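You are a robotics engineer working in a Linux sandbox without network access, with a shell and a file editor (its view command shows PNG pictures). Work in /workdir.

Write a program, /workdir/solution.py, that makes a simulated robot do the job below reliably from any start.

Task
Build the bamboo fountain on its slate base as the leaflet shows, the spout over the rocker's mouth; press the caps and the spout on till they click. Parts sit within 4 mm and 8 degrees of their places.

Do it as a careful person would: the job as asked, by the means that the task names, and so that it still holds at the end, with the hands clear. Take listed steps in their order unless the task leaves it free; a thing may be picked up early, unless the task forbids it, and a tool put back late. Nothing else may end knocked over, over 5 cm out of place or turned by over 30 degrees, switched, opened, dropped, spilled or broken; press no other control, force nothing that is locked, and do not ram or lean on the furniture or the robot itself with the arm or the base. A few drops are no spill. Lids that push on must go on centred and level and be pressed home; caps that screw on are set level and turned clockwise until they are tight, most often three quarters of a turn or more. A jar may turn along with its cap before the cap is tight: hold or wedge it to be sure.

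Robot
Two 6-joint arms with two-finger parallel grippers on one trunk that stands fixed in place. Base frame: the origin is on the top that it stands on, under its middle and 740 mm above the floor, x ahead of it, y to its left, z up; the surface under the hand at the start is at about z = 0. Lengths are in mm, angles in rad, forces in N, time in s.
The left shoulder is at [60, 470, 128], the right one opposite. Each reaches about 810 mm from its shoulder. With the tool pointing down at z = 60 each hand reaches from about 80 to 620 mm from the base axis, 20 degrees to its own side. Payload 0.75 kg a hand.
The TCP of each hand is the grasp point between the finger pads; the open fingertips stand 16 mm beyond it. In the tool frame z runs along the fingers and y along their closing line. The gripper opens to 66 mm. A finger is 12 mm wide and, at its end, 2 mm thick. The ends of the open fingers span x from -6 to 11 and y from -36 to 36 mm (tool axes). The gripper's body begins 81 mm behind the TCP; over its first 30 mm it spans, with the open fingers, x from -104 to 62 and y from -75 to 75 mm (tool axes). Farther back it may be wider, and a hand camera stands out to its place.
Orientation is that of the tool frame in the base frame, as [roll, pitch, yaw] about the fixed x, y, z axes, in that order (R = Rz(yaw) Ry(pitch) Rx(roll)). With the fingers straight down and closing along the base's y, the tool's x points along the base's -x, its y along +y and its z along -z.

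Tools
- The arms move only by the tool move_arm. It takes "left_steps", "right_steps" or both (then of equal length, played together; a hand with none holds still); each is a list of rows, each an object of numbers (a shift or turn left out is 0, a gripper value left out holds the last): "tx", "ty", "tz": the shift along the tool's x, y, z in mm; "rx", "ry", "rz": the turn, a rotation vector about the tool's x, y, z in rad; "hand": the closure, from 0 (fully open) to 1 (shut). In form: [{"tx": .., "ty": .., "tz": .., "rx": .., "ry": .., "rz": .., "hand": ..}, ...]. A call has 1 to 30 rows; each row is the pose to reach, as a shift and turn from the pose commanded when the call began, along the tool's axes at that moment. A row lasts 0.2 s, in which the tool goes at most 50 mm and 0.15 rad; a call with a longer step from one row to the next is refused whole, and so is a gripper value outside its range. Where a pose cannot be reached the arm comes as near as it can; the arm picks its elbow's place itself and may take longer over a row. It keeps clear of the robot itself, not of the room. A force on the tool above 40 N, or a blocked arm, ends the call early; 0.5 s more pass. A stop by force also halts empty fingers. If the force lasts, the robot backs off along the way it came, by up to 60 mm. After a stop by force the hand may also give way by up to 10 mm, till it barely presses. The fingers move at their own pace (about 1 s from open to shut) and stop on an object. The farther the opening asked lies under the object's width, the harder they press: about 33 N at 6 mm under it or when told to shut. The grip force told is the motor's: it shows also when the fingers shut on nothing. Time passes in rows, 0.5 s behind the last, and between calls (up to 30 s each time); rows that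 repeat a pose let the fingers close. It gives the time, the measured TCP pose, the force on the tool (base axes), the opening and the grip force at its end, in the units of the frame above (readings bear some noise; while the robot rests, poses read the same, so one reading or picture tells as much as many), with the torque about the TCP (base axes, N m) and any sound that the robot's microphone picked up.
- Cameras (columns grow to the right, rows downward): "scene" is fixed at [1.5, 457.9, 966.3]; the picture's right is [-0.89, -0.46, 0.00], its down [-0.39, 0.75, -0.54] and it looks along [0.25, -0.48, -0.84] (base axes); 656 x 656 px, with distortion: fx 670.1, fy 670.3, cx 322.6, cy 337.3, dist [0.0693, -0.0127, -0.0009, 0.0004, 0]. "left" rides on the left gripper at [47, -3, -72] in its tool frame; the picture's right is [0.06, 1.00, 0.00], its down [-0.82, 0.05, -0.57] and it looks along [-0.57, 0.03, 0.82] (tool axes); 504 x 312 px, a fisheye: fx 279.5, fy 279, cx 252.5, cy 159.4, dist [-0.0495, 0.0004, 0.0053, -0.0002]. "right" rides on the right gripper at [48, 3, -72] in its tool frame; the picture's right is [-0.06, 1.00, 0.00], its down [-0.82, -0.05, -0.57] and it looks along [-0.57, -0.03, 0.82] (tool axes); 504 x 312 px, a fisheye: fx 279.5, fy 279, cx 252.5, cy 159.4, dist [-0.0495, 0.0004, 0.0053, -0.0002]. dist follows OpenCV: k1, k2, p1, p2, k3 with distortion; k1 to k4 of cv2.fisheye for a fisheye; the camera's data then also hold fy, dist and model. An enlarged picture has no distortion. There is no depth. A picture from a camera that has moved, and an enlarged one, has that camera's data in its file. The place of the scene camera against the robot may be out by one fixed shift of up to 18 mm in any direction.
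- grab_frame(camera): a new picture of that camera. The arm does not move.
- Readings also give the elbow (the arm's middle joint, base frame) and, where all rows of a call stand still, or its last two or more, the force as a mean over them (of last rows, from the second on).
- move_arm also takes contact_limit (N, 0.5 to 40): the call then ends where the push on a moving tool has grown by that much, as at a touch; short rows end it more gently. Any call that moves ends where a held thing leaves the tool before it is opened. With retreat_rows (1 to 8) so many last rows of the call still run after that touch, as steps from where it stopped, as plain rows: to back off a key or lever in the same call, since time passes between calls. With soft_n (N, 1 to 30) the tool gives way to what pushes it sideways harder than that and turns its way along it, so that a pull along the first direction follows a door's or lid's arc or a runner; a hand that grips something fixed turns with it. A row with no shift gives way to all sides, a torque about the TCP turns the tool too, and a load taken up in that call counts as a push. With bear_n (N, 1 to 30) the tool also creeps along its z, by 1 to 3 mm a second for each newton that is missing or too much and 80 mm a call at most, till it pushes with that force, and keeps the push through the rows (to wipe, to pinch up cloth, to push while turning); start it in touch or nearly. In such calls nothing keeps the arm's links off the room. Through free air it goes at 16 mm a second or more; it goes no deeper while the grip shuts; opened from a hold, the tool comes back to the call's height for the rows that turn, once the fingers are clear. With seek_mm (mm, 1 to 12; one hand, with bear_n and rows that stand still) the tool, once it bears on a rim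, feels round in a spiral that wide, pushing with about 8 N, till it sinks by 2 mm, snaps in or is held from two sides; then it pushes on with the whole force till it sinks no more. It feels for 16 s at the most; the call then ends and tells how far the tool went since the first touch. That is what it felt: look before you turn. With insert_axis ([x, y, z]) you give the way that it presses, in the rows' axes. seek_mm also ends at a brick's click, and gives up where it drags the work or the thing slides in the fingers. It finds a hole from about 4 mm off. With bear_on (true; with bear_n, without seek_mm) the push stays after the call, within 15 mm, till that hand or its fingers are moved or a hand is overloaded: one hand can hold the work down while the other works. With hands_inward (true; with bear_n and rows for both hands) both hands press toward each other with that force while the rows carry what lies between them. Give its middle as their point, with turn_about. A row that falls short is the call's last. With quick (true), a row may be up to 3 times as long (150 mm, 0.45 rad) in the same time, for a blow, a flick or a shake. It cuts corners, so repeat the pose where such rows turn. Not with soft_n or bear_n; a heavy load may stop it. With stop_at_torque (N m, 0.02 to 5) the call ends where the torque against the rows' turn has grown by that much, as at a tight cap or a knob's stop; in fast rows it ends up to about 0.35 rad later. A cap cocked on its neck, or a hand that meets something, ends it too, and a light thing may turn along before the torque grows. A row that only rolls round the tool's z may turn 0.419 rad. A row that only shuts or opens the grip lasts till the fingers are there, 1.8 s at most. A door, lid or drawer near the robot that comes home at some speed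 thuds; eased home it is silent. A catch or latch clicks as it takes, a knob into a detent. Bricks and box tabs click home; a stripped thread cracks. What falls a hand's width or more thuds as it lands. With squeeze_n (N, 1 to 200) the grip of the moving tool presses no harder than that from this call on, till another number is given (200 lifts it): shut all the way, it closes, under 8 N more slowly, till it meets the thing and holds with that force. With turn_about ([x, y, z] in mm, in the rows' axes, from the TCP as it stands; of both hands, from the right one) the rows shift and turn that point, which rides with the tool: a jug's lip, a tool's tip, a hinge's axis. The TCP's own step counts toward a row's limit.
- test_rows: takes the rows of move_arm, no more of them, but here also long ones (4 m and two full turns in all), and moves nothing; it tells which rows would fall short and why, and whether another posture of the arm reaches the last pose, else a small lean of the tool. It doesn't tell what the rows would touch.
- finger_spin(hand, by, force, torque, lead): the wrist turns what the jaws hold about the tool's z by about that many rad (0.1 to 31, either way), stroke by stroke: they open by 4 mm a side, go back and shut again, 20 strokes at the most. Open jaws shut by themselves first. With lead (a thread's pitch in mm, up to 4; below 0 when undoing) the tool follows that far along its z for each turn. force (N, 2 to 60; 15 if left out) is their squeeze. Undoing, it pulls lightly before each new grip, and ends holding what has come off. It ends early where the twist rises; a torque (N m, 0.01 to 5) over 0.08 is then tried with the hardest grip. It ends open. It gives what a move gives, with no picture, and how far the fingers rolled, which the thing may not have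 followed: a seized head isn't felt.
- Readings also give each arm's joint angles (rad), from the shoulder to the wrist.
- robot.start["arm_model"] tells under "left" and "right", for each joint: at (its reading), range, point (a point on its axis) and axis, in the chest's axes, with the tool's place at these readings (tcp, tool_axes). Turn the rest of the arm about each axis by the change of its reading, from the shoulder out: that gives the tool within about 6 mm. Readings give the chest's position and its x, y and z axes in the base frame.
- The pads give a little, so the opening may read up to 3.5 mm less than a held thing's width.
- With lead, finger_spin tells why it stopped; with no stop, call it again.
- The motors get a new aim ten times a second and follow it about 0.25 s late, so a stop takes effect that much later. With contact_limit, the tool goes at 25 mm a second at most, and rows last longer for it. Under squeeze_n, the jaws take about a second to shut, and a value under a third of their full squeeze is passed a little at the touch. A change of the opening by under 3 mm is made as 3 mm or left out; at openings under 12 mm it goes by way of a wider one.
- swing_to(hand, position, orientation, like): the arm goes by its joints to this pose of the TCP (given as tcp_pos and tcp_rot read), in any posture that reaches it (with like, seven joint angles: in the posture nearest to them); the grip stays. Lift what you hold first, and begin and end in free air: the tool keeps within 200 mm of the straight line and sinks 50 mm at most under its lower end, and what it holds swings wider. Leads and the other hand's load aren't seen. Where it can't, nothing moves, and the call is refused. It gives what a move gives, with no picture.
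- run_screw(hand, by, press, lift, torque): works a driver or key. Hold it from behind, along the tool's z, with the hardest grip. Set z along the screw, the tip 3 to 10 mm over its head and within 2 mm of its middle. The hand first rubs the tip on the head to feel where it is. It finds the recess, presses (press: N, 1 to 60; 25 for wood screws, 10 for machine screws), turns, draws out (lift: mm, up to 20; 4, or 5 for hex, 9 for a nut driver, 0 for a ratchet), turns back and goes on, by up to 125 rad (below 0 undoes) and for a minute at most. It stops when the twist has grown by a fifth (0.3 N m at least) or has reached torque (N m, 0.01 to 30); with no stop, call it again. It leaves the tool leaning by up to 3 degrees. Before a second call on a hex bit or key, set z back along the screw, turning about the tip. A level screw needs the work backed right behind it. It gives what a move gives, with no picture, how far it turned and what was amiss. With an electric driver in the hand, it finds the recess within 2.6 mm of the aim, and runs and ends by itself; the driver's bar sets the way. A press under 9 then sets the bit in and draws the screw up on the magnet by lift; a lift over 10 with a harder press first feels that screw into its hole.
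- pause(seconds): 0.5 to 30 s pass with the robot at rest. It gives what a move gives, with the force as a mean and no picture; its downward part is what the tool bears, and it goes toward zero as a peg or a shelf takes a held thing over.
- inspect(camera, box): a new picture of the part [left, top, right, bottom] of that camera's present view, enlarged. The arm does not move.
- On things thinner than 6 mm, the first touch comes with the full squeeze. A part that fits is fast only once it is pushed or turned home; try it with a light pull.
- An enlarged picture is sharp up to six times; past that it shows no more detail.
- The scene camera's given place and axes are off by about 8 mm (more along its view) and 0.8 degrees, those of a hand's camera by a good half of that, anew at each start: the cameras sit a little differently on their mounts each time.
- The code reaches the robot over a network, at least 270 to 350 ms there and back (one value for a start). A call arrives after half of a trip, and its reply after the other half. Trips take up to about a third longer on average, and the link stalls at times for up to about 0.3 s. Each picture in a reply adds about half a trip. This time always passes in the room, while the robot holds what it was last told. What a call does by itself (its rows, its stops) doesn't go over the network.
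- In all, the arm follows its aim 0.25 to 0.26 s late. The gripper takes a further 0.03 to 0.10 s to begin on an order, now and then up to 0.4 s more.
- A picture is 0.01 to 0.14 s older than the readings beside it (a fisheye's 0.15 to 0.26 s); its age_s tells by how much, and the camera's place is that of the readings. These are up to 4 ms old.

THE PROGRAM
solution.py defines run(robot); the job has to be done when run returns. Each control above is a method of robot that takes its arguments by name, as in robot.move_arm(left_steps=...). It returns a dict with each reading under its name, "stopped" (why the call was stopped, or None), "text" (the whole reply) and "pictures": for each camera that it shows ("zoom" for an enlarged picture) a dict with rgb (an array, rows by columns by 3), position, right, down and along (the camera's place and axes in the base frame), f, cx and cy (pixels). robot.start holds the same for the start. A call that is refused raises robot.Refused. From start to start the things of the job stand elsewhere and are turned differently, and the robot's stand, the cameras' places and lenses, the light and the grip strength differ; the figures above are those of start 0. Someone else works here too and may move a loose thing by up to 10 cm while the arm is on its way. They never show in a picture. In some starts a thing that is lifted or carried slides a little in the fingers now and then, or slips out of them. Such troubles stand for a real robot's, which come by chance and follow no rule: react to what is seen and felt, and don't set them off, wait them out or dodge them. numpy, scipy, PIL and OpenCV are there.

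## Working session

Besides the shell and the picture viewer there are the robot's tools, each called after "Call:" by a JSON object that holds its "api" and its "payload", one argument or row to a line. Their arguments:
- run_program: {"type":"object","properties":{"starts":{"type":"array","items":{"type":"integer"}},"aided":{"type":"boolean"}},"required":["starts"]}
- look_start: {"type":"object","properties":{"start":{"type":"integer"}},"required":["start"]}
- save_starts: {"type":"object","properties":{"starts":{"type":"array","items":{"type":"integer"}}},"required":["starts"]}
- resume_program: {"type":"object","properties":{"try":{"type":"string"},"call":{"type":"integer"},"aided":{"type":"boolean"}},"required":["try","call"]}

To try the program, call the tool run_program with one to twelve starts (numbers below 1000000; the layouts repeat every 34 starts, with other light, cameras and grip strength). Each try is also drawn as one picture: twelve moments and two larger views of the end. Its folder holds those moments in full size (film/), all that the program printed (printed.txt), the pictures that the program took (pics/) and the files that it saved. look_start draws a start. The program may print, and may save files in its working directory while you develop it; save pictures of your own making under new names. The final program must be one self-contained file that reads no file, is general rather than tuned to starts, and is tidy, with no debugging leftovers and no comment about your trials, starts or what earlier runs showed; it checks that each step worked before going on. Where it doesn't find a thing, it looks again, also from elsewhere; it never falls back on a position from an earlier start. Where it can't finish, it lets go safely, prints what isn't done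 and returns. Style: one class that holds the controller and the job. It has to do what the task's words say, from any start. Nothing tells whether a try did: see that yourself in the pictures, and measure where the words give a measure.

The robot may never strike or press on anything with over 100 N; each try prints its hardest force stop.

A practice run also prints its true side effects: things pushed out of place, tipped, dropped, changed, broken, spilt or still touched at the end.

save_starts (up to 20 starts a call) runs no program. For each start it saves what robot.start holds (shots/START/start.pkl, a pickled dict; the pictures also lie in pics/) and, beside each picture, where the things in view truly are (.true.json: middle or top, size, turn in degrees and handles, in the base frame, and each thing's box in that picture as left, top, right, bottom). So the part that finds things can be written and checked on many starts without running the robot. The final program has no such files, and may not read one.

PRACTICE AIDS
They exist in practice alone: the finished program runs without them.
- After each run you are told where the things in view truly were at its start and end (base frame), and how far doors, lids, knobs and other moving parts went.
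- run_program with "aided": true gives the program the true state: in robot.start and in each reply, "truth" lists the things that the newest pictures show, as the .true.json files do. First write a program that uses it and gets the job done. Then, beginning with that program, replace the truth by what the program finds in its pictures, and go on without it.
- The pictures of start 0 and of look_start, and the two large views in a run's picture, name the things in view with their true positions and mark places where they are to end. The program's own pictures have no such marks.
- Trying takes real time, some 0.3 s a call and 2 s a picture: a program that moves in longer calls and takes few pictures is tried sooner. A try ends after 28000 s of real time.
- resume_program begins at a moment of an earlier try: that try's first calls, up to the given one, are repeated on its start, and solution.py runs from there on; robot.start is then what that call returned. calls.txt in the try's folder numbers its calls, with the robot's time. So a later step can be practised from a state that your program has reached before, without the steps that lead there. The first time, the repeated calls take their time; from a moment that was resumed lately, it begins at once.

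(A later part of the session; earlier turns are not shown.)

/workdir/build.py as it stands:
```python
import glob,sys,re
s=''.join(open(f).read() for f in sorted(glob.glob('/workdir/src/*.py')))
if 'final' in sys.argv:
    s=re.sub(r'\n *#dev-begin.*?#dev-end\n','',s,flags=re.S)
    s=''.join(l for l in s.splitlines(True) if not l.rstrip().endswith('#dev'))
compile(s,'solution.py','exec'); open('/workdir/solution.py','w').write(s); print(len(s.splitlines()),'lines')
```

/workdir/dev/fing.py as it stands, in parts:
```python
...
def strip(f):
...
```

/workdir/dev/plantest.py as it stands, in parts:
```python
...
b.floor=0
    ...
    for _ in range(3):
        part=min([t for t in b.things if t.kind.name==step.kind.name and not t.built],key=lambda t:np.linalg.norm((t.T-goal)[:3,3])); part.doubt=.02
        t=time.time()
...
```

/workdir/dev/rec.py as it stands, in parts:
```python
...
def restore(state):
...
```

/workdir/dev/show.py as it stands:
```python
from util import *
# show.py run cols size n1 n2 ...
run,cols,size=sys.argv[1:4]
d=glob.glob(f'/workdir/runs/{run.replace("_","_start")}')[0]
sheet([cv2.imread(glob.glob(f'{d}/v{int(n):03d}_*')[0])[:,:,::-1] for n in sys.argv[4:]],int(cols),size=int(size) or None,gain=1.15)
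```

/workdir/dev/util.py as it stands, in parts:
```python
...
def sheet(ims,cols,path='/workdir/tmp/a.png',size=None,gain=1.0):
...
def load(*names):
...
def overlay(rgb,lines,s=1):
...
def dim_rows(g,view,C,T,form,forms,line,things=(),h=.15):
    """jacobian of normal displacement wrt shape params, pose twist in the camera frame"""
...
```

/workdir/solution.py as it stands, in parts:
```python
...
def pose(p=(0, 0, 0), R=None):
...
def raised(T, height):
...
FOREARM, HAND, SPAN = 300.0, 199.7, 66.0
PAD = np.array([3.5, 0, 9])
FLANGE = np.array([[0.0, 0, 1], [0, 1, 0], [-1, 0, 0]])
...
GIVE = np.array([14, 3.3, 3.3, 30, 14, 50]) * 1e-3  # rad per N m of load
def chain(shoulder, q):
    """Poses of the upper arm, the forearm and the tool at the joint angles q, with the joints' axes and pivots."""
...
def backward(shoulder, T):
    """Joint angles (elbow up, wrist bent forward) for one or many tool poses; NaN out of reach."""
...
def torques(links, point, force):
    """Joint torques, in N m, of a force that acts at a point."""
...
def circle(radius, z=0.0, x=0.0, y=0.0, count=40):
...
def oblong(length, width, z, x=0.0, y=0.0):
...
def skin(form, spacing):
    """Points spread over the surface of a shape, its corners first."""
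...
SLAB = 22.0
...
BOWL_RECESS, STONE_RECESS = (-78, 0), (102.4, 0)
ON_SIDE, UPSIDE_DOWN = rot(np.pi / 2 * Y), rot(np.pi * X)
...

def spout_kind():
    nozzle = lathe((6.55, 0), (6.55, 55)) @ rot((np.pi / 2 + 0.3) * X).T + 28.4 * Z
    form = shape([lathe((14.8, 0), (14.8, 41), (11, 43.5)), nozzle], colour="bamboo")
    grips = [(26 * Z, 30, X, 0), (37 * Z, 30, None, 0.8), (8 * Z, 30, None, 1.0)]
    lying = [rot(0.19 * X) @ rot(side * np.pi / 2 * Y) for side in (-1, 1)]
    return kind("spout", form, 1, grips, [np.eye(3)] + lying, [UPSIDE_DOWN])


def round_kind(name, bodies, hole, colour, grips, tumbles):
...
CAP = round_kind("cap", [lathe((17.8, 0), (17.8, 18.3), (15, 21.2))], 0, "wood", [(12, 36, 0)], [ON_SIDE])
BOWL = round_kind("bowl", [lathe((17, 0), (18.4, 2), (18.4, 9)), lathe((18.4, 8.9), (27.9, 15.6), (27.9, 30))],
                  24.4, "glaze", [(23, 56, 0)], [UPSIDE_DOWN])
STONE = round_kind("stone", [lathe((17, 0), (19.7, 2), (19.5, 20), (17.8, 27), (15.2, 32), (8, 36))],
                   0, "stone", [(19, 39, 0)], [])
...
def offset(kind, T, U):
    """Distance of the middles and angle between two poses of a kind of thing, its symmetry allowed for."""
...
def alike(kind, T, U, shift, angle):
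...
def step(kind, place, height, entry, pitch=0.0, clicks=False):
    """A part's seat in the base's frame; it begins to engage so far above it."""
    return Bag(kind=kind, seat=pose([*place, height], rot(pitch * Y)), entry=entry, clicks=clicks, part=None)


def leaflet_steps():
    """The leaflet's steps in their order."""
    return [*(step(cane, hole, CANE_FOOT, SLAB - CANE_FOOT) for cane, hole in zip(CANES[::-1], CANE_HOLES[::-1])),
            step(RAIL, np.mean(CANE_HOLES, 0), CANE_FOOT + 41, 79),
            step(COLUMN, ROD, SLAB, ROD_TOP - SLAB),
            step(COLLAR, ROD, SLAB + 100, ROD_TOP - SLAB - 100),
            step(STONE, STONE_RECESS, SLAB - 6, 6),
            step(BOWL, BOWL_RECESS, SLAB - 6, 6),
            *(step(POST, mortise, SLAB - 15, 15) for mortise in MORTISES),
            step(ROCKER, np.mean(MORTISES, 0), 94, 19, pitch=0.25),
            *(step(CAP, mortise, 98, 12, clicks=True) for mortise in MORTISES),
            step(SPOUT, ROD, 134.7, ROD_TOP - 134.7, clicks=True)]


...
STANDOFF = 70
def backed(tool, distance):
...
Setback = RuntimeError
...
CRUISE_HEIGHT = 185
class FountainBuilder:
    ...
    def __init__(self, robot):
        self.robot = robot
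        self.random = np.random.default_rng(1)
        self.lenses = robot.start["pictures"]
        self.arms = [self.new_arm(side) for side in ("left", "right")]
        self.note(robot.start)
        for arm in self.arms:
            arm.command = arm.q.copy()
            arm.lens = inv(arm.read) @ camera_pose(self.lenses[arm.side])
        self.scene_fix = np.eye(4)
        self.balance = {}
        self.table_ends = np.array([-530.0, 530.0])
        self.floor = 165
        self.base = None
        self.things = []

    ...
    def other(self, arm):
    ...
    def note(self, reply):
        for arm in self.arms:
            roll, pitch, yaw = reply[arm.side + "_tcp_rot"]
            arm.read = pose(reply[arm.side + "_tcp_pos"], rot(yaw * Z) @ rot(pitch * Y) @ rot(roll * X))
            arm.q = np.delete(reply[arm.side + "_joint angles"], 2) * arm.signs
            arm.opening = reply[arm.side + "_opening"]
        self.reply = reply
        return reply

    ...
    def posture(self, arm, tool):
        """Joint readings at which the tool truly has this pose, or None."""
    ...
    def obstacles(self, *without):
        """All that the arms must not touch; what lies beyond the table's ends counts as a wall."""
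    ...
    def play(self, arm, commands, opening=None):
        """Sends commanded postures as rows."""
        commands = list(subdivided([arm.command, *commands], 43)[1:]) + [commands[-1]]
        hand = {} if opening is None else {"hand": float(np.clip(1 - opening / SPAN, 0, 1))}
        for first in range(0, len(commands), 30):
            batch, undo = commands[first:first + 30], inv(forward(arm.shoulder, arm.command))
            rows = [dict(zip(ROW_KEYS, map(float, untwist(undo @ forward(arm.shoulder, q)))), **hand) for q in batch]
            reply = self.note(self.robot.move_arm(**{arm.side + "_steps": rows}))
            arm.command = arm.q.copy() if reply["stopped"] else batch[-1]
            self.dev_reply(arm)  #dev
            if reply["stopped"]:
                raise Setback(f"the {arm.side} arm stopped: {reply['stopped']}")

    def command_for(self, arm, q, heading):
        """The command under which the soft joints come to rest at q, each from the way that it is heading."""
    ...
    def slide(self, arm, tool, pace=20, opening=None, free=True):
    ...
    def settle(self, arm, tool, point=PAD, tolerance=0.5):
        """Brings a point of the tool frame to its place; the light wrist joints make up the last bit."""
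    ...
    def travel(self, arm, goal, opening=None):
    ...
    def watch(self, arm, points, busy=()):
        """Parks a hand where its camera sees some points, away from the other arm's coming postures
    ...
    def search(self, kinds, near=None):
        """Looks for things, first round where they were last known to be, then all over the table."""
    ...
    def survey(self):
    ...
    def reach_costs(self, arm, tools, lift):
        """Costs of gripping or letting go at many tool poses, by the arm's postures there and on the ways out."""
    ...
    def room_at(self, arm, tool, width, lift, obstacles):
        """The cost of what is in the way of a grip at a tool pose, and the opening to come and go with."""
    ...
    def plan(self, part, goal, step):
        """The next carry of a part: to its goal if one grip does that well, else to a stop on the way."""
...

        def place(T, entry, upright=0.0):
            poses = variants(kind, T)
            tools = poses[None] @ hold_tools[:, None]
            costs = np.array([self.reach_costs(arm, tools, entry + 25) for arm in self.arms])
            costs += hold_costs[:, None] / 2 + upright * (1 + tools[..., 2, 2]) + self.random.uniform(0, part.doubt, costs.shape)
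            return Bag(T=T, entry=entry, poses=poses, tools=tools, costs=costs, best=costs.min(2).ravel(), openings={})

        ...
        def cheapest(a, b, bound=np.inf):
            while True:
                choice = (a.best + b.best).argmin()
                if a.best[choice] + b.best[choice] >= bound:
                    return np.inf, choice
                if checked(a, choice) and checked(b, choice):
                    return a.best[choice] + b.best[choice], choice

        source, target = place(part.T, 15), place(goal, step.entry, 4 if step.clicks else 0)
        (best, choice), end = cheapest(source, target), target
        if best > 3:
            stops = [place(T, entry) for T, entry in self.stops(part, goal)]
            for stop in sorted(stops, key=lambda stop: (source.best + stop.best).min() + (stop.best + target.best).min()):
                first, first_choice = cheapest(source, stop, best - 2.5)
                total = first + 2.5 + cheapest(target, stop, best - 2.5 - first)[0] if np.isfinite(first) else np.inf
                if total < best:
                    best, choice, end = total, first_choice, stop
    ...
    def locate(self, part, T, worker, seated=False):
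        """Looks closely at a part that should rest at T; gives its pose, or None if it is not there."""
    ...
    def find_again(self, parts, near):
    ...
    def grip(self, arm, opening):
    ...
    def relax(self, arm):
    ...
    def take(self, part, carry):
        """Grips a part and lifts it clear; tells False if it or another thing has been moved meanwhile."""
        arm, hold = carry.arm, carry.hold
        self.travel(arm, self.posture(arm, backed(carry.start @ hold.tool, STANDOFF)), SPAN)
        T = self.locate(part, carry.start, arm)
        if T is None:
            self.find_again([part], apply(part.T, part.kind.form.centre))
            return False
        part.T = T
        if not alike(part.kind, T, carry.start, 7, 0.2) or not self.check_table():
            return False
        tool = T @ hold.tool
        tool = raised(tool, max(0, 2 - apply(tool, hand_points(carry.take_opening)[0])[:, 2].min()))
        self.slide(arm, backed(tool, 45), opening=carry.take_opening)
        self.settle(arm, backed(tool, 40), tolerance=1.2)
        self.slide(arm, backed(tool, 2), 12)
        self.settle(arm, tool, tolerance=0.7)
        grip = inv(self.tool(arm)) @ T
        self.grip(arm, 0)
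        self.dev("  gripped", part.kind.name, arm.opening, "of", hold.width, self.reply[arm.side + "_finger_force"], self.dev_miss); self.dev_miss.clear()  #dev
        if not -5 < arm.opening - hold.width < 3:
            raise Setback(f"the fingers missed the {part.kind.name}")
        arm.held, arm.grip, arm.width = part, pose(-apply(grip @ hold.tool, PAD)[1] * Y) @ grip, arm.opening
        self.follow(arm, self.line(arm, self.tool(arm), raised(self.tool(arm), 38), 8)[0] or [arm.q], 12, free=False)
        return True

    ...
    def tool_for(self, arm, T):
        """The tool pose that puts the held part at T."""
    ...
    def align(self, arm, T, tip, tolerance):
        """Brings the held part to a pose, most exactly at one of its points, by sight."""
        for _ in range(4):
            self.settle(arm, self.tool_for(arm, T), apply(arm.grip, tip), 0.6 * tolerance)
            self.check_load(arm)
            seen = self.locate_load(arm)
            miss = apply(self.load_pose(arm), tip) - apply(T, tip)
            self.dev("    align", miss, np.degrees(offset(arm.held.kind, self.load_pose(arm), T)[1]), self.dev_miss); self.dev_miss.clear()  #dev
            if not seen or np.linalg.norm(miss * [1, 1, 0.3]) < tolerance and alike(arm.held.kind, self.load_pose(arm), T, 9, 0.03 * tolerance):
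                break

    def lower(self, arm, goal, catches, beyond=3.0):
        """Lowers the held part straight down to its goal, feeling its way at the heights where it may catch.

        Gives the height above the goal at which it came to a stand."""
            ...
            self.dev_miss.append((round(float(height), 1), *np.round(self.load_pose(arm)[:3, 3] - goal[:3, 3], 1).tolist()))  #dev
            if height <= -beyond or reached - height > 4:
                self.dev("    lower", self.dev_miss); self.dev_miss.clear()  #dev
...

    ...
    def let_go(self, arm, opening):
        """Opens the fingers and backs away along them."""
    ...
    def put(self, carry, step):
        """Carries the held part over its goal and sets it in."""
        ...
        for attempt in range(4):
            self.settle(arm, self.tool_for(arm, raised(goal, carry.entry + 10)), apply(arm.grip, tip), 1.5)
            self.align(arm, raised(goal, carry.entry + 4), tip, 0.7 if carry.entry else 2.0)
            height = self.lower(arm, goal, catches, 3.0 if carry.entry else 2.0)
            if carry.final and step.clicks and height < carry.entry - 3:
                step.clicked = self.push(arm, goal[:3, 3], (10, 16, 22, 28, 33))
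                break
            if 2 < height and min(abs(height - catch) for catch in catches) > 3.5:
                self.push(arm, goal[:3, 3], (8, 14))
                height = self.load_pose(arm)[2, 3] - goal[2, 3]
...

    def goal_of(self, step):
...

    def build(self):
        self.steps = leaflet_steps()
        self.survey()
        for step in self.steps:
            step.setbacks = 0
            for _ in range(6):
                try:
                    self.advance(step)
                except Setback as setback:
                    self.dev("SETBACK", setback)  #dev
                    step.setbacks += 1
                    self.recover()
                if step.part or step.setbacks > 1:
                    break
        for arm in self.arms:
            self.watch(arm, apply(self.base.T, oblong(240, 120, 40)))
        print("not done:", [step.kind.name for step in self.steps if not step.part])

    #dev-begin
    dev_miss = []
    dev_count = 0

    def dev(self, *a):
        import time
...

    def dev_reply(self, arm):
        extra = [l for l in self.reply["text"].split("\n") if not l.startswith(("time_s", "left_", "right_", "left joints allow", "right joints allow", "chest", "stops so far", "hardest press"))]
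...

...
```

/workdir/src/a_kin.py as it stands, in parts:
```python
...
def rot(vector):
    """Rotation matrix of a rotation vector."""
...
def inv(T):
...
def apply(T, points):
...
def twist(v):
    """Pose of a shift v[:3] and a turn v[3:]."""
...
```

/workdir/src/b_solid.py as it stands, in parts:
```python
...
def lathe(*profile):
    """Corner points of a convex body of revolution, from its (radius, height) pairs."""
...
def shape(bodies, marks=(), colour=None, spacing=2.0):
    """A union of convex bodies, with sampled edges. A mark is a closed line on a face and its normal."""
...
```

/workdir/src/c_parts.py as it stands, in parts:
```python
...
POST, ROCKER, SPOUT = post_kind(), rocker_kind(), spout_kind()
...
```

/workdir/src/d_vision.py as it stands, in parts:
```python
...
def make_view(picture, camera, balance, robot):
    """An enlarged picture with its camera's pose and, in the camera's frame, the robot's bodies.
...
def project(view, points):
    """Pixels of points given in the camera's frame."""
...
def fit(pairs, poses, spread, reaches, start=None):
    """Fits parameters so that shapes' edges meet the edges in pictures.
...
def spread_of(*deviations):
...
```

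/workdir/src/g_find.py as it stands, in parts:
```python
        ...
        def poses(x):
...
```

```bash
cd /workdir && python - <<'E'
import json,glob
for s in (1,0,2):
  for t in json.load(open(glob.glob(f'/workdir/shots/{s}/**/*scene*.true.json',recursive=True)[0]))['things']:
    if s==1 or 'spout' in t['name']: print({k:v for k,v in t.items() if k not in('box',)})
E
cat > dev/spout.py <<'E'
from rec import *
from scipy.optimize import least_squares
D='/workdir/runs/011_start1/pics/'
# top centre, bottom centre, nozzle end
P={952:[(270,311),(380,286),(391,391)],953:[(324,197),(326,343),(130,268)],964:[(372,293),(344,353),(213,308)],965:[(304,208),(297,310),None],966:[(268,328),(232,247),(277,158)]}
P[975]=P[976]=P[977]=None
def mk(d):
    r,h,rt,ht,rn,L,zn,a=d
    nozzle = lathe((rn, 0), (rn, L)) @ rot((np.pi / 2 + a/50) * X).T + zn * Z
    return shape([lathe((r, 0), (r, h), (rt, ht)), nozzle], colour="bamboo")
d=np.array([14.8,41,11,43.5,6.55,55,28.4,15.]); items=[]
b=restore(pickle.load(open(sorted(glob.glob('/workdir/runs/011_start1/search*'))[0],'rb'))[0])
for n,pts in P.items():
    j=json.load(open(f'{D}{n}_zoom.json')); j['rgb']=cv2.imread(f'{D}{n}_zoom.png')[:,:,::-1].copy()
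    name='scene' if j['rgb'].shape[0]>600 else 'right' if n in(966,977) else 'left'
    v=make_view(j,np.eye(4),b.balance[name],[])
    if pts is None or None in pts: continue
    Q=np.array([[0,0,43],[0,0,0],[0,-52,12.]]); best=None
    for k in range(40):
        s=least_squares(lambda x:(project(v,apply(twist(x),Q))-pts).ravel(),np.r_[0,0,v.f/3,np.random.randn(3)*1.5]); T=twist(s.x)
        if s.cost>30 or T[2,3]<30: continue
        r=fit([(v,SPOUT.form,())],lambda x:[(np.eye(4),T@twist(x))],spread_of([30]*3,[.3]*3),(6,4,2,2))
        if best is None or r.lines[0].match>best[0]: best=(r.lines[0].match,r.poses[0][1])
    items.append([v,best[1]]); print(n,best[0],best[1][2,3])
for it in range(14):
    f=mk(d); fs=[mk(d+.15*e) for e in np.eye(len(d))]; N=len(d)+6*len(items); H=np.eye(N)*1e-6; H[:8,:8]+=np.eye(8)*.05; g=np.zeros(N); H[0,0]+=1e3; g[0]+=1e3*(15-d[0]); L=[]
    for k,(v,T) in enumerate(items):
        r=fit([(v,f,())],lambda x:[(np.eye(4),T@twist(x))],spread_of([30]*3,[.3]*3),(4 if it<8 else 2,)); T=items[k][1]=r.poses[0][1]; l=r.lines[0]; L.append(l)
        Jd,Jp,px=dim_rows(G,v,np.eye(4),T,f,fs,l); J=np.zeros((len(Jd),N)); J[:,:8]=Jd; J[:,8+6*k:14+6*k]=Jp
        H+=J.T@(J*l.weight[:,None]); g+=J.T@(l.weight*l.gap)
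    x=np.linalg.solve(H,g); d+=x[:8]
    for k in range(len(items)): items[k][1]=twist(x[8+6*k:14+6*k])@items[k][1]
print(d,np.sqrt(np.diag(np.linalg.inv(H)))[:8],[round(l.match,2) for l in L],[T[2,3] for v,T in items])
sheet([overlay(v.rgb,[l],3)[int(l.pixels[:,1].mean())*3-380:,int(l.pixels[:,0].mean())*3-480:][:760,:900] for (v,T),l in zip(items,L)],2)
E
cd dev; OMP_NUM_THREADS=1 python spout.py
```

```text
{'name': 'catch bowl', 'centre': [322.0, -335.0, 15.0], 'size': [56.0, 56.0, 30.0], 'yaw': 59.0, 'tilt': 0, 'foot_top_z': [0.0, 30.0]}
{'name': 'knocking stone', 'centre': [205.0, -50.0, 18.0], 'size': [40.0, 38.0, 36.0], 'yaw': -3.0, 'tilt': 0, 'foot_top_z': [0.0, 36.0]}
{'name': 'forked post', 'centre': [538.0, 450.0, 14.0], 'size': [28.0, 28.0, 103.0], 'yaw': 174.0, 'tilt': 90, 'foot_top_z': [0.0, 28.0]}
{'name': 'forked post', 'centre': [532.0, 138.0, 14.0], 'size': [28.0, 28.0, 103.0], 'yaw': -155.0, 'tilt': 90, 'foot_top_z': [0.0, 28.0]}
{'name': 'bamboo rocker', 'centre': [467.0, -215.0, 15.0], 'size': [185.0, 94.0, 29.0], 'yaw': -117.0, 'tilt': 0, 'foot_top_z': [0.0, 29.0]}
{'name': 'bamboo column', 'centre': [276.0, -103.0, 50.0], 'size': [30.0, 29.0, 100.0], 'yaw': -158.0, 'tilt': 0, 'foot_top_z': [0.0, 100.0]}
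{'name': 'corded collar', 'centre': [217.0, 43.0, 7.0], 'size': [35.0, 33.0, 13.0], 'yaw': 17.0, 'tilt': 0, 'foot_top_z': [0.0, 13.0]}
{'name': 'medium cane', 'centre': [284.0, 438.0, 48.0], 'size': [17.0, 17.0, 84.0], 'yaw': -110.0, 'tilt': 0, 'foot_top_z': [6.0, 90.0]}
{'name': 'long cane', 'centre': [268.0, 394.0, 57.0], 'size': [17.0, 17.0, 102.0], 'yaw': -110.0, 'tilt': 0, 'foot_top_z': [6.0, 108.0]}
{'name': 'longest cane', 'centre': [300.0, 481.0, 66.0], 'size': [17.0, 17.0, 120.0], 'yaw': -110.0, 'tilt': 0, 'foot_top_z': [6.0, 126.0]}
{'name': 'fence rail', 'centre': [475.0, 349.0, 6.0], 'size': [108.0, 24.0, 12.0], 'yaw': 83.0, 'tilt': 0, 'foot_top_z': [0.0, 12.0]}
{'name': 'post cap', 'centre': [330.0, -408.0, 11.0], 'size': [36.0, 36.0, 21.0], 'yaw': -2.0, 'tilt': 0, 'foot_top_z': [0.0, 21.0]}
{'name': 'post cap', 'centre': [270.0, -207.0, 11.0], 'size': [36.0, 36.0, 21.0], 'yaw': -159.0, 'tilt': 0, 'foot_top_z': [0.0, 21.0]}
{'name': 'bamboo spout', 'centre': [153.0, 226.0, 12.0], 'size': [30.0, 69.0, 43.0], 'yaw': -89.0, 'tilt': 90, 'foot_top_z': [-9.0, 32.0]}
{'name': 'slate base', 'centre': [357.0, 80.0, 80.0], 'size': [280.0, 174.0, 159.0], 'yaw': -90.0, 'tilt': 0, 'foot_top_z': [0.0, 159.0]}
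{'name': 'bamboo holder', 'centre': [309.0, 404.0, 11.0], 'size': [190.0, 110.0, 22.0], 'yaw': -110.0, 'tilt': 0, 'foot_top_z': [0.0, 22.0]}
{'name': 'bamboo spout', 'centre': [138.0, -108.0, 12.0], 'size': [30.0, 69.0, 43.0], 'yaw': 146.0, 'tilt': 90, 'foot_top_z': [-9.0, 32.0]}
{'name': 'bamboo spout', 'centre': [479.0, 476.0, 12.0], 'size': [30.0, 69.0, 43.0], 'yaw': -122.0, 'tilt': 90, 'foot_top_z': [-9.0, 32.0]}
952 0.3008749446515149 2029.3694692495162
953 0.12867835365813074 246.9980415299548
964 0.2944976926371971 1939.3412563564243
966 0.27864940802499283 224.2647397582883
[15.    43.018 13.263 43.145  7.801 51.286 25.345 11.326] [0.032 0.524 4.472 4.472 0.158 0.872 0.806 1.295] [np.float64(0.35), np.float64(0.15), np.float64(0.39), np.float64(0.28)] [np.float64(2094.3731713874067), np.float64(293.46455084014946), np.float64(1943.8939321344246), np.float64(228.29378965635127)]
```

View /workdir/tmp/a.png

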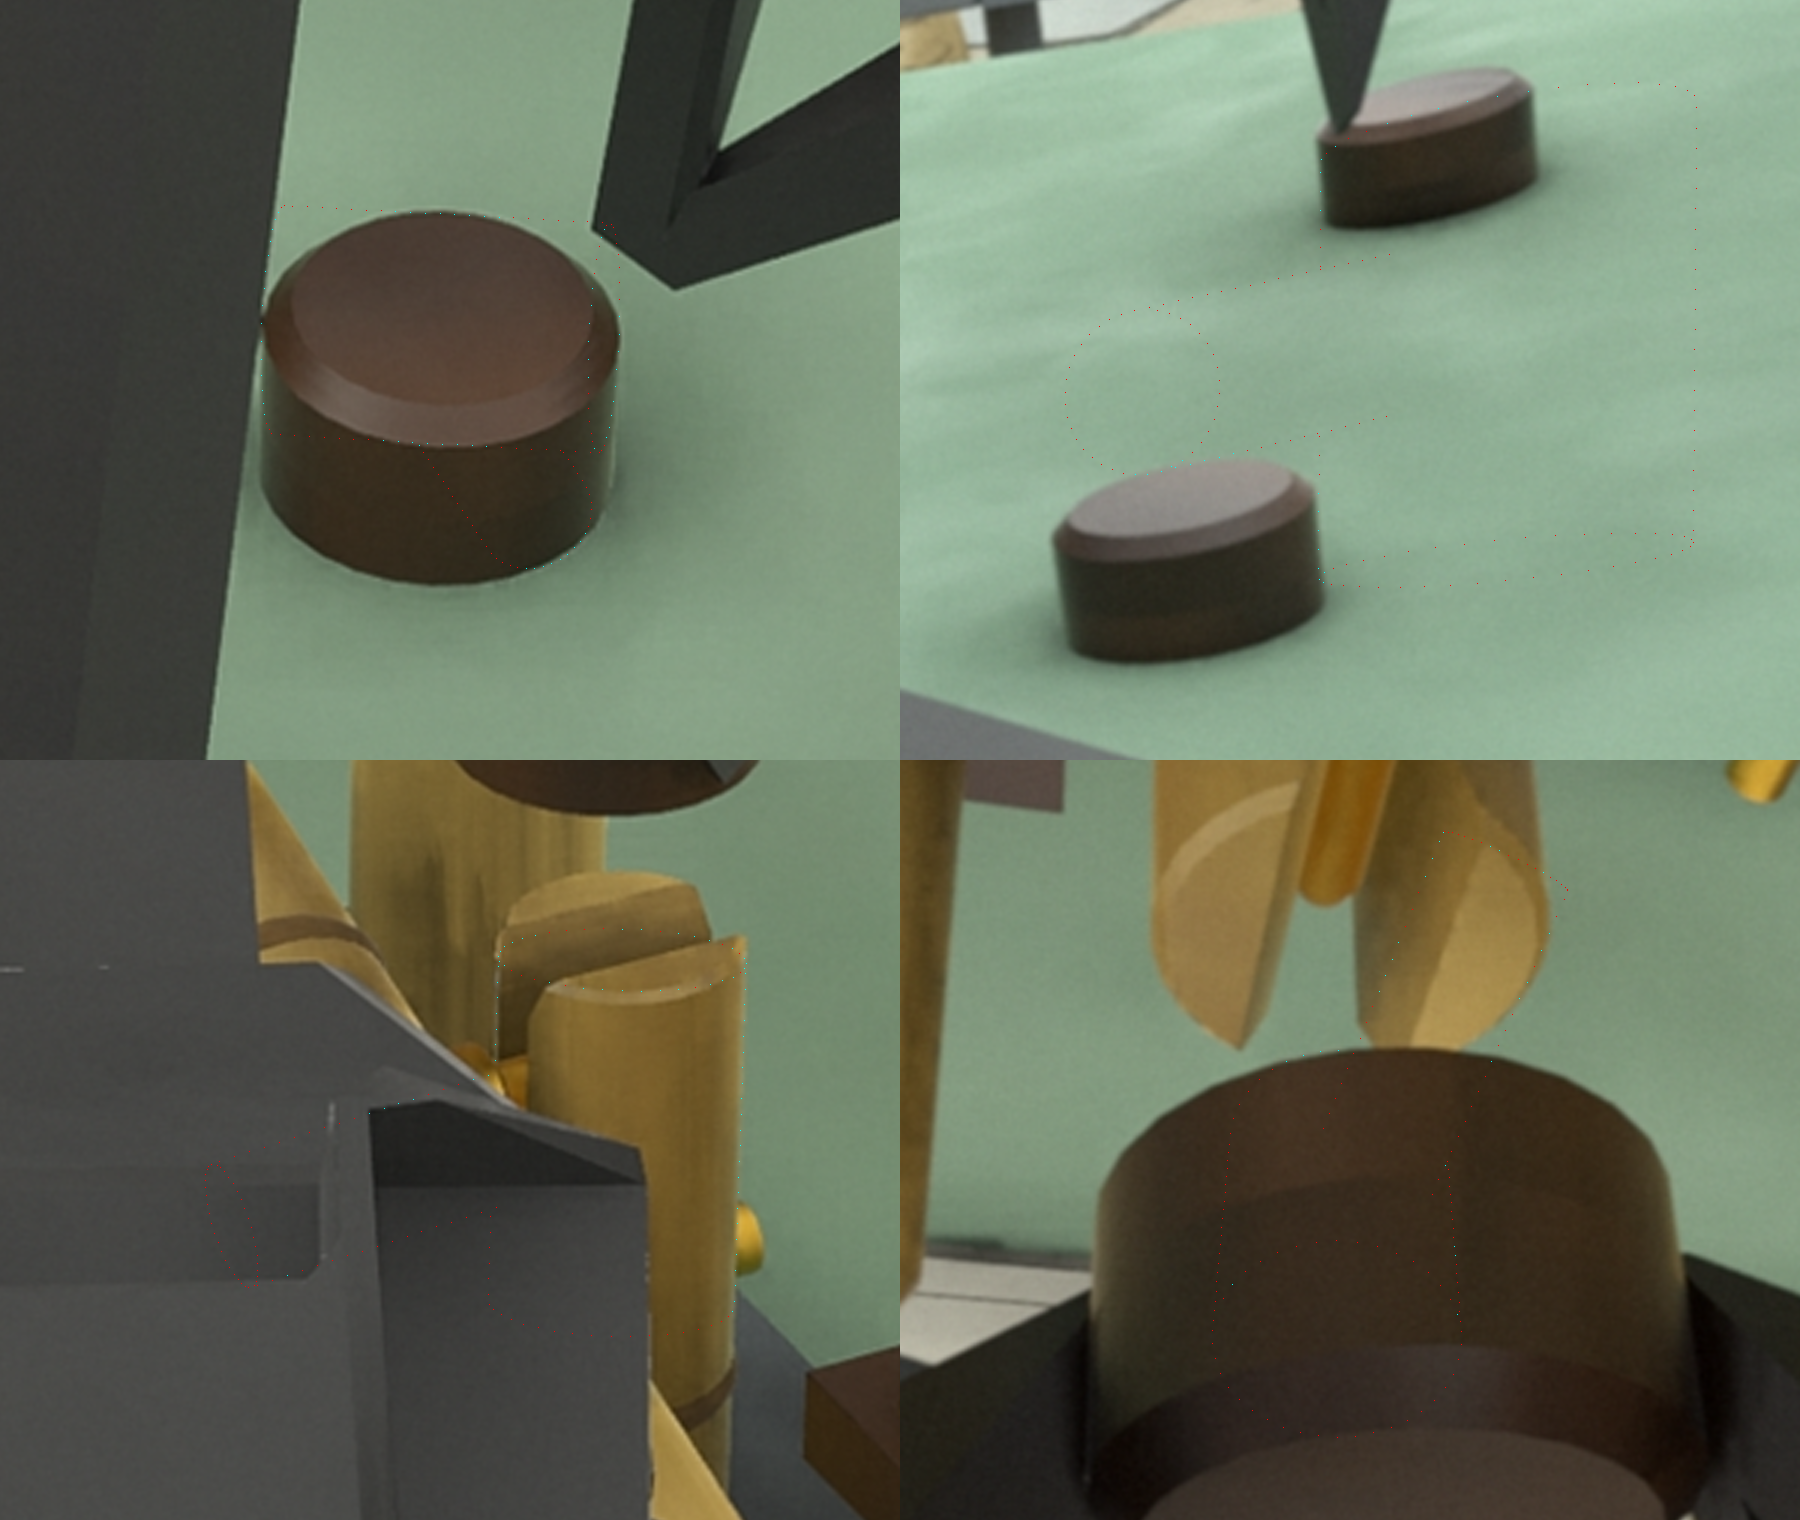

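```bash
cd /workdir && N=($(ls runs/011_start1/pics | grep png | sort -n | tail -12 | cut -d_ -f1)); echo ${N[@]}; sed -i "s/952/${N[0]}/; s/953/${N[1]}/; s/964/${N[3]}/; s/965/${N[4]}/; s/966/${N[5]}/g; /^P\[975\]/d" dev/spout.py; sed -i 's/sheet(\[overlay(v.rgb,\[l\],3).*/sheet([overlay(v.rgb,[l],2)[int(l.pixels[:,1].mean())*2-250:,max(0,int(l.pixels[:,0].mean())*2-330):][:500,:600] for (v,T),l in zip(items,L)],2)/' dev/spout.py; cd dev; OMP_NUM_THREADS=1 python spout.py
```

```text
1159 1160 1161 1171 1172 1173 1179 1180 1181 1188 1189 1190
1159 0.8163816137990118 1884.8177426086663
1160 0.891298445641439 166.44079275010608
1171 0.9061104400377554 1943.4971835843646
1173 0.7538759904925201 572.7908450676298
[15.    40.943 14.767 40.166  6.533 54.977 28.347 11.5  ] [0.032 0.296 4.472 4.472 0.051 0.357 0.301 0.448] [np.float64(0.87), np.float64(0.97), np.float64(0.91), np.float64(0.72)] [np.float64(1885.554116818867), np.float64(168.8581553323689), np.float64(1943.803021829501), np.float64(598.0457240479042)]
```

View /workdir/tmp/a.png

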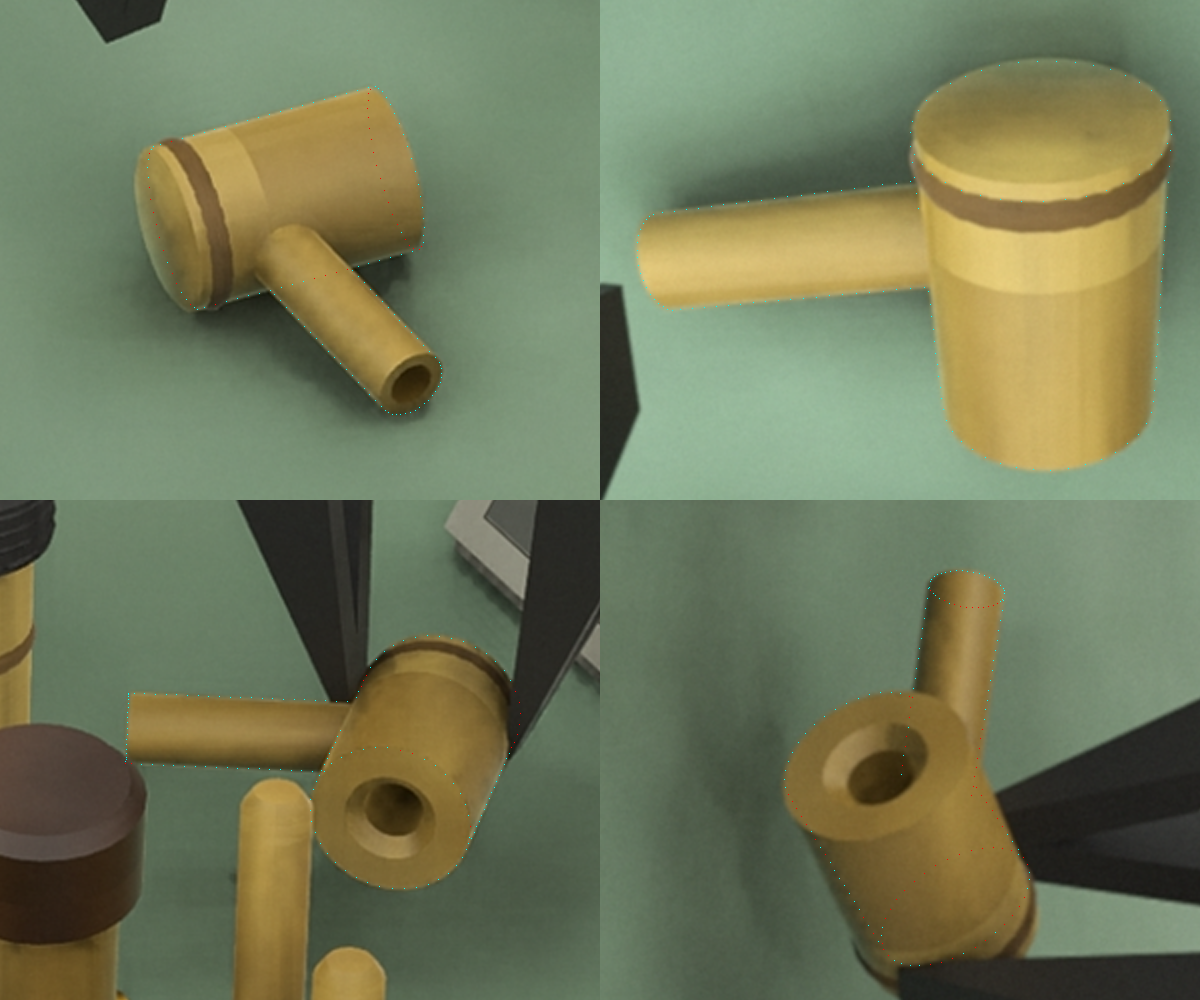

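```bash
cd /workdir && cat > dev/ed.py <<'E'
import glob
def rep(a,b,n=1):
    hits=[f for f in sorted(glob.glob('/workdir/src/*.py')) if a in open(f).read()]
    assert len(hits)==1,(hits,a)
    s=open(hits[0]).read(); assert n==0 or s.count(a)==n,(s.count(a),a); open(hits[0],'w').write(s.replace(a,b))
def func(name,new):
    """replace a whole function or method"""
    import re
    for f in sorted(glob.glob('/workdir/src/*.py')):
        L=open(f).read().split('\n')
        for i,l in enumerate(L):
            m=re.match(r'( *)def %s\('%name,l)
            if m and len(m[1])==len(new.lstrip('\n'))-len(new.lstrip()) or m and not new:
                j=i+1
                while j<len(L) and (not L[j].strip() or L[j].startswith(m[1]+' ')): j+=1
                while not L[j-1].strip(): j-=1
                if not new:
                    while not L[i-1].strip(): i-=1
                open(f,'w').write('\n'.join(L[:i]+(new.strip('\n').split('\n') if new else [])+L[j:])); return
    raise KeyError(name)
E
cd dev && python - <<'E'
from ed import *
func('spout_kind','''
def spout_kind():
    nozzle = lathe((6.45, 0), (6.45, 54)) @ rot((np.pi / 2 + 0.215) * X).T + 27.7 * Z
    form = shape([lathe((14.8, 0), (14.8, 40), (14, 41), (8, 42.5), (2, 43)), nozzle], [(circle(8.2), -Z)], "bamboo")
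    grips = [(26 * Z, 30, X, 0), (38 * Z, 30, None, 0.6), (40.5 * Z, 30, None, 0.8), (8 * Z, 30, None, 1.0)]
    lying = [rot(0.16 * X) @ rot(side * np.pi / 2 * Y) for side in (-1, 1)]
    return kind("spout", form, 1, grips, [np.eye(3)] + lying, [UPSIDE_DOWN])
''')
rep('step(CAP, mortise, 98, 12, clicks=True)','step(CAP, mortise, 102, 8, clicks=True)')
rep('step(BOWL, BOWL_RECESS, SLAB - 6, 6)','step(BOWL, BOWL_RECESS, SLAB - 7, 7)')
rep('step(STONE, STONE_RECESS, SLAB - 6, 6)','step(STONE, STONE_RECESS, SLAB - 7, 7)')
rep('clicks=clicks, part=None)','clicks=clicks, part=None, setbacks=0)')
rep('PAD = np.array([3.5, 0, 9])','PAD, TIP = np.array([3.5, 0, 9]), np.array([4.2, 0, 16])')
rep('        self.lenses = robot.start["pictures"]\n','        self.lenses = robot.start["pictures"]\n        self.clicked = False\n')
rep('        self.reply = reply\n','        self.clicked |= any(word in reply["text"].partition("heard")[2] for word in ("snap", "click"))\n        self.reply = reply  #dev\n')
rep('''            reply = self.note(self.robot.move_arm(**{arm.side + "_steps": rows}))
''','''            was = np.r_[arm.command, arm.q]  #dev
            reply = self.note(self.robot.move_arm(**{arm.side + "_steps": rows}))
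            self.dev_move(arm, was, batch)  #dev
''')
rep('''    def dev_reply(self, arm):''','''    def dev_move(self, arm, was, batch):
        import sys
        f, names = sys._getframe(2), []
        while f and len(names) < 3:
            names.append(f.f_code.co_name)
            f = f.f_back
        print(self.reply["time_s"], arm.side, "/".join(names), len(batch), int(bool(arm.held)), *np.round(np.r_[was, batch[-1], arm.q, arm.lead.ravel(), backward(arm.shoulder, arm.read)], 5), *self.reply[arm.side + "_force"], arm.opening, file=open("moves.txt", "a"))

    def dev_reply(self, arm):''')
rep('source, target = place(part.T, 15), place(goal, step.entry, 4 if step.clicks else 0)','source, target = place(part.T, 15), place(goal, step.entry)')
rep('def place(T, entry, upright=0.0):','def place(T, entry):')
rep('hold_costs[:, None] / 2 + upright * (1 + tools[..., 2, 2]) + self.random.uniform(0, part.doubt, costs.shape)','hold_costs[:, None] / 2 + self.random.uniform(0, 0.02 + 0.3 * step.setbacks, costs.shape)')
rep('self.settle(arm, backed(tool, 40), tolerance=1.2)','self.settle(arm, backed(tool, 40), tolerance=2.0)')
rep('self.slide(arm, backed(tool, 45), opening','self.slide(arm, backed(tool, 40), opening')
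rep('self.slide(arm, backed(tool, 2), 12)','self.slide(arm, backed(tool, 1), 12)')
rep('self.settle(arm, tool, tolerance=0.7)','self.settle(arm, tool, tolerance=0.9)')
rep('reached - height > 4:','reached - height > 5:')
func('push','''
    def push(self, arm, point, forces, depth):
        """Bears straight down at a point with growing force, till it clicks or has sunk by a depth; then eases off."""
        top = self.tool(arm)
        for force in forces:
            sunk = top[2, 3] - self.tool(arm)[2, 3]
            q = self.posture(arm, raised(top, -sunk))
            if q is None or self.clicked or sunk > depth:
                break
            frames = chain(np.zeros(3), q + arm.errors[:6])
            load = torques(frames, apply(frames.tool @ inv(top), point), -force * Z)
            command = self.command_for(arm, q, np.tanh(load * GIVE / 0.01)) + GIVE * load
            self.play(arm, np.linspace(arm.command, command, 3)[1:])
            self.dev("    push", force, self.tool(arm)[:3, 3] - top[:3, 3], self.reply[arm.side + "_force"])  #dev
        self.relax(arm)
''')
rep('''            self.settle(arm, self.tool_for(arm, raised(goal, carry.entry + 10)), apply(arm.grip, tip), 1.5)
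            self.align(arm, raised(goal, carry.entry + 4), tip, 0.7 if carry.entry else 2.0)
            height = self.lower(arm, goal, catches, 3.0 if carry.entry else 2.0)
            if carry.final and step.clicks and height < carry.entry - 3:
                step.clicked = self.push(arm, goal[:3, 3], (10, 16, 22, 28, 33))
                break
''','''            self.slide(arm, self.tool_for(arm, raised(goal, carry.entry + 12)))
            self.align(arm, raised(goal, carry.entry + 5), tip, 1.0 if carry.entry else 3.0)
            height = self.lower(arm, goal, catches, 3.0 if carry.entry else 2.0)
            if carry.final and step.clicks and height < carry.entry - 3:
                break
''')
rep('self.push(arm, goal[:3, 3], (8, 14))','self.push(arm, goal[:3, 3], (6, 11), height)')
rep('apply(arm.grip, tip), 0.6 * tolerance)','apply(arm.grip, tip), 0.8 * tolerance)')
func('advance','''
    def press(self, part, step):
        """Presses a part that sits loosely on its place home with the shut fingertips."""
        top = apply(part.T, part.kind.form.points[:, 2].max() * Z)
        tools = np.array([pose(top, rot(k * np.pi / 8 * Z) @ rot((np.pi + lean) * Y)) @ pose(-TIP)
                          for k in range(16) for lean in (0, -0.15, 0.15, -0.3, 0.3)])
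        choices = [(cost + 8 * (1 + tool[2, 2]) + np.linalg.norm(self.tool(arm)[:3, 3] - top) / 1500
                    + self.random.uniform(0, step.setbacks), arm, tool)
                   for arm in self.arms for cost, tool in zip(self.reach_costs(arm, tools, 30), tools) if np.isfinite(cost)]
        for _, arm, tool in sorted(choices, key=lambda choice: choice[0]):
            if self.room_at(arm, raised(tool, -5), 0, 30, self.obstacles(part))[0] < 1:
                break
        else:
            raise Setback(f"no hand can press the {part.kind.name}")
        self.make_way(arm, [raised(tool, STANDOFF), tool], apply(part.T, part.kind.skin[::6]))
        self.travel(arm, self.posture(arm, raised(tool, 35)), 0)
        self.grip(arm, 0)
        self.locate(part, part.T, arm, seated=True)
        self.slide(arm, raised(tool, 8))
        self.settle(arm, raised(tool, 6), TIP, 1.2)
        self.slide(arm, raised(tool, -3), 6, free=False)
        self.push(arm, top, (9, 14, 19, 23, 27, 31, 34), 14)
        self.slide(arm, raised(tool, 50), 12, free=False)
        self.grip(arm, SPAN)
        return arm

    def make_way(self, arm, tools, points):
        """Parks the other hand clear of an arm's coming tool poses, with its camera on some points."""
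        busy = [arm.q] + [self.posture(arm, tool) for tool in tools]
        self.watch(self.other(arm), points, [q for q in busy if q is not None])

    def bring(self, part, step):
        """Carries a part to its place or to a stop on the way; gives the arm that did, if any."""
        carry = self.plan(part, self.goal_of(step), step)
        tools = [T @ carry.hold.tool for T in (carry.start, carry.end)]
        self.make_way(carry.arm, [*(backed(tool, STANDOFF) for tool in tools), *tools, raised(tools[1], carry.entry + 5)],
                      apply(raised(carry.end, carry.entry + 5), part.kind.skin[::6]))
        if not self.take(part, carry):
            return None
        self.clicked = False
        self.put(carry, step)
        return carry.arm

    def follow_up(self, part, step, worker):
        """Sees where a part has come to rest: where it was let go, in its place, or elsewhere."""
        for guess in (part.T, self.goal_of(step)):
            T = self.locate(part, guess, worker, seated=True)
            if T is not None:
                part.T = T
                self.dev("RESULT", part.kind.name, (inv(self.base.T) @ T)[:3, 3], np.array(offset(part.kind, T, self.goal_of(step))), self.clicked)  #dev
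                return
        self.find_again([part], part.T[:3, 3])

    def advance(self, step):
        """Does the next thing that a step needs, and looks at what came of it."""
        kind, goal = step.kind, self.goal_of(step)
        parts = [thing for thing in self.things if thing.kind is kind and not thing.built]
        if not parts:
            if self.search([kind]):
                raise Setback(f"the {kind.name} was not found")
            return
        part = min(parts, key=lambda thing: np.linalg.norm((thing.T - goal)[:3, 3]))
        if alike(kind, part.T, goal, 5 if step.clicks else 3.2, 0.1) and (self.clicked or not step.clicks):
            part.built, step.part, self.clicked = True, part, False
            return
        loose_on = step.clicks and not self.clicked and alike(kind, part.T, raised(goal, 3), 5, 0.12)
        arm = self.press(part, step) if loose_on else self.bring(part, step)
        if arm:
            self.follow_up(part, step, arm)
''')
func('recover','''
    def recover(self, step):
        """Frees the hands after a setback."""
        for arm in self.arms:
            part = arm.held
            if part or self.tool(arm)[2, 3] < CRUISE_HEIGHT + 15:
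                self.let_go(arm, min(arm.opening + 20, SPAN))
            if part:
                self.follow_up(part, step, arm)
''')
func('build','''
    def build(self):
        self.steps = leaflet_steps()
        self.survey()
        for step in self.steps:
            upset = False
            for _ in range(10):
                try:
                    if upset:
                        self.recover(step)
                    upset = False
                    self.advance(step)
                except Setback as setback:
                    self.dev("SETBACK", setback)  #dev
                    step.setbacks, upset = step.setbacks + 1, True
                if step.part or step.setbacks > 3:
                    break
            if not step.part:
                break
        for arm in self.arms:
            self.watch(arm, apply(self.base.T, oblong(240, 120, 40)))
        print("not done:", [step.kind.name for step in self.steps if not step.part])
''')
E
sed -i 's/; part.doubt=.02//' plantest.py; cat >> plantest.py <<'E'
E
OMP_NUM_THREADS=1 python plantest.py ../runs/009_start1/search037.pkl | tail -8; sed -n '/PLAN stone/,/PLAN bowl/p' ../runs/011_start1/log.txt | grep -E "v0" | cut -c1-200; python -m pyflakes ../solution.py
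```

```text
PLAN cap right final cost 0.51 pad [ 0.  0. 12.] z [-0.26 -0.43 -0.87] [ 0.48  0.13 -0.87] 54 54
     0.3s
PLAN cap right final cost 0.12 pad [ 0.  0. 12.] z [ 0.24  0.07 -0.97] [ 0.13  0.22 -0.97] 54 54
     0.1s
PLAN spout left [193.91 236.09   0.  ] cost 4.3 pad [ 0.   0.  40.5] z [ 0.75 -0.09 -0.65] [ 0.4   0.59 -0.71] 48 48
     5.0s
PLAN spout left final cost 0.03 pad [ 0.  0. 26.] z [ 0.  0. -1.] [-0. -0. -1.] 48 48
     0.2s
[ 979.2 c  54]   v066 locate stone 0.72/83 0.75/138 1.00/133 1.00/13 strain 2.47
[ 997.8 c  55]   v067 load stone 0.00/2 0.61/102 0.92/110 0.99/211 strain 1.91
[1008.5 c  57]   v068 load stone 0.85/24 0.50/100 0.95/110 1.00/210 strain 2.04
[1020.2 c  58]   v069 load stone 0.86/21 0.53/102 0.89/111 1.00/211 strain 1.68
[1031.7 c  59]   v070 load stone 0.89/12 0.61/100 0.91/111 1.00/212 strain 1.29
[1043.2 c  61]   v071 load stone 1.00/16 0.61/95 0.92/111 1.00/210 strain 1.46
[1057.6 c  61]   v072 locate stone 1.00/13 1.00/83 1.00/83 1.00/194 strain 1.59
python3.13: No module named pyflakes
```

```bash
cd /workdir && python dev/show.py 011_1 1 1400 66 68 72
```

```text
(no output)
```

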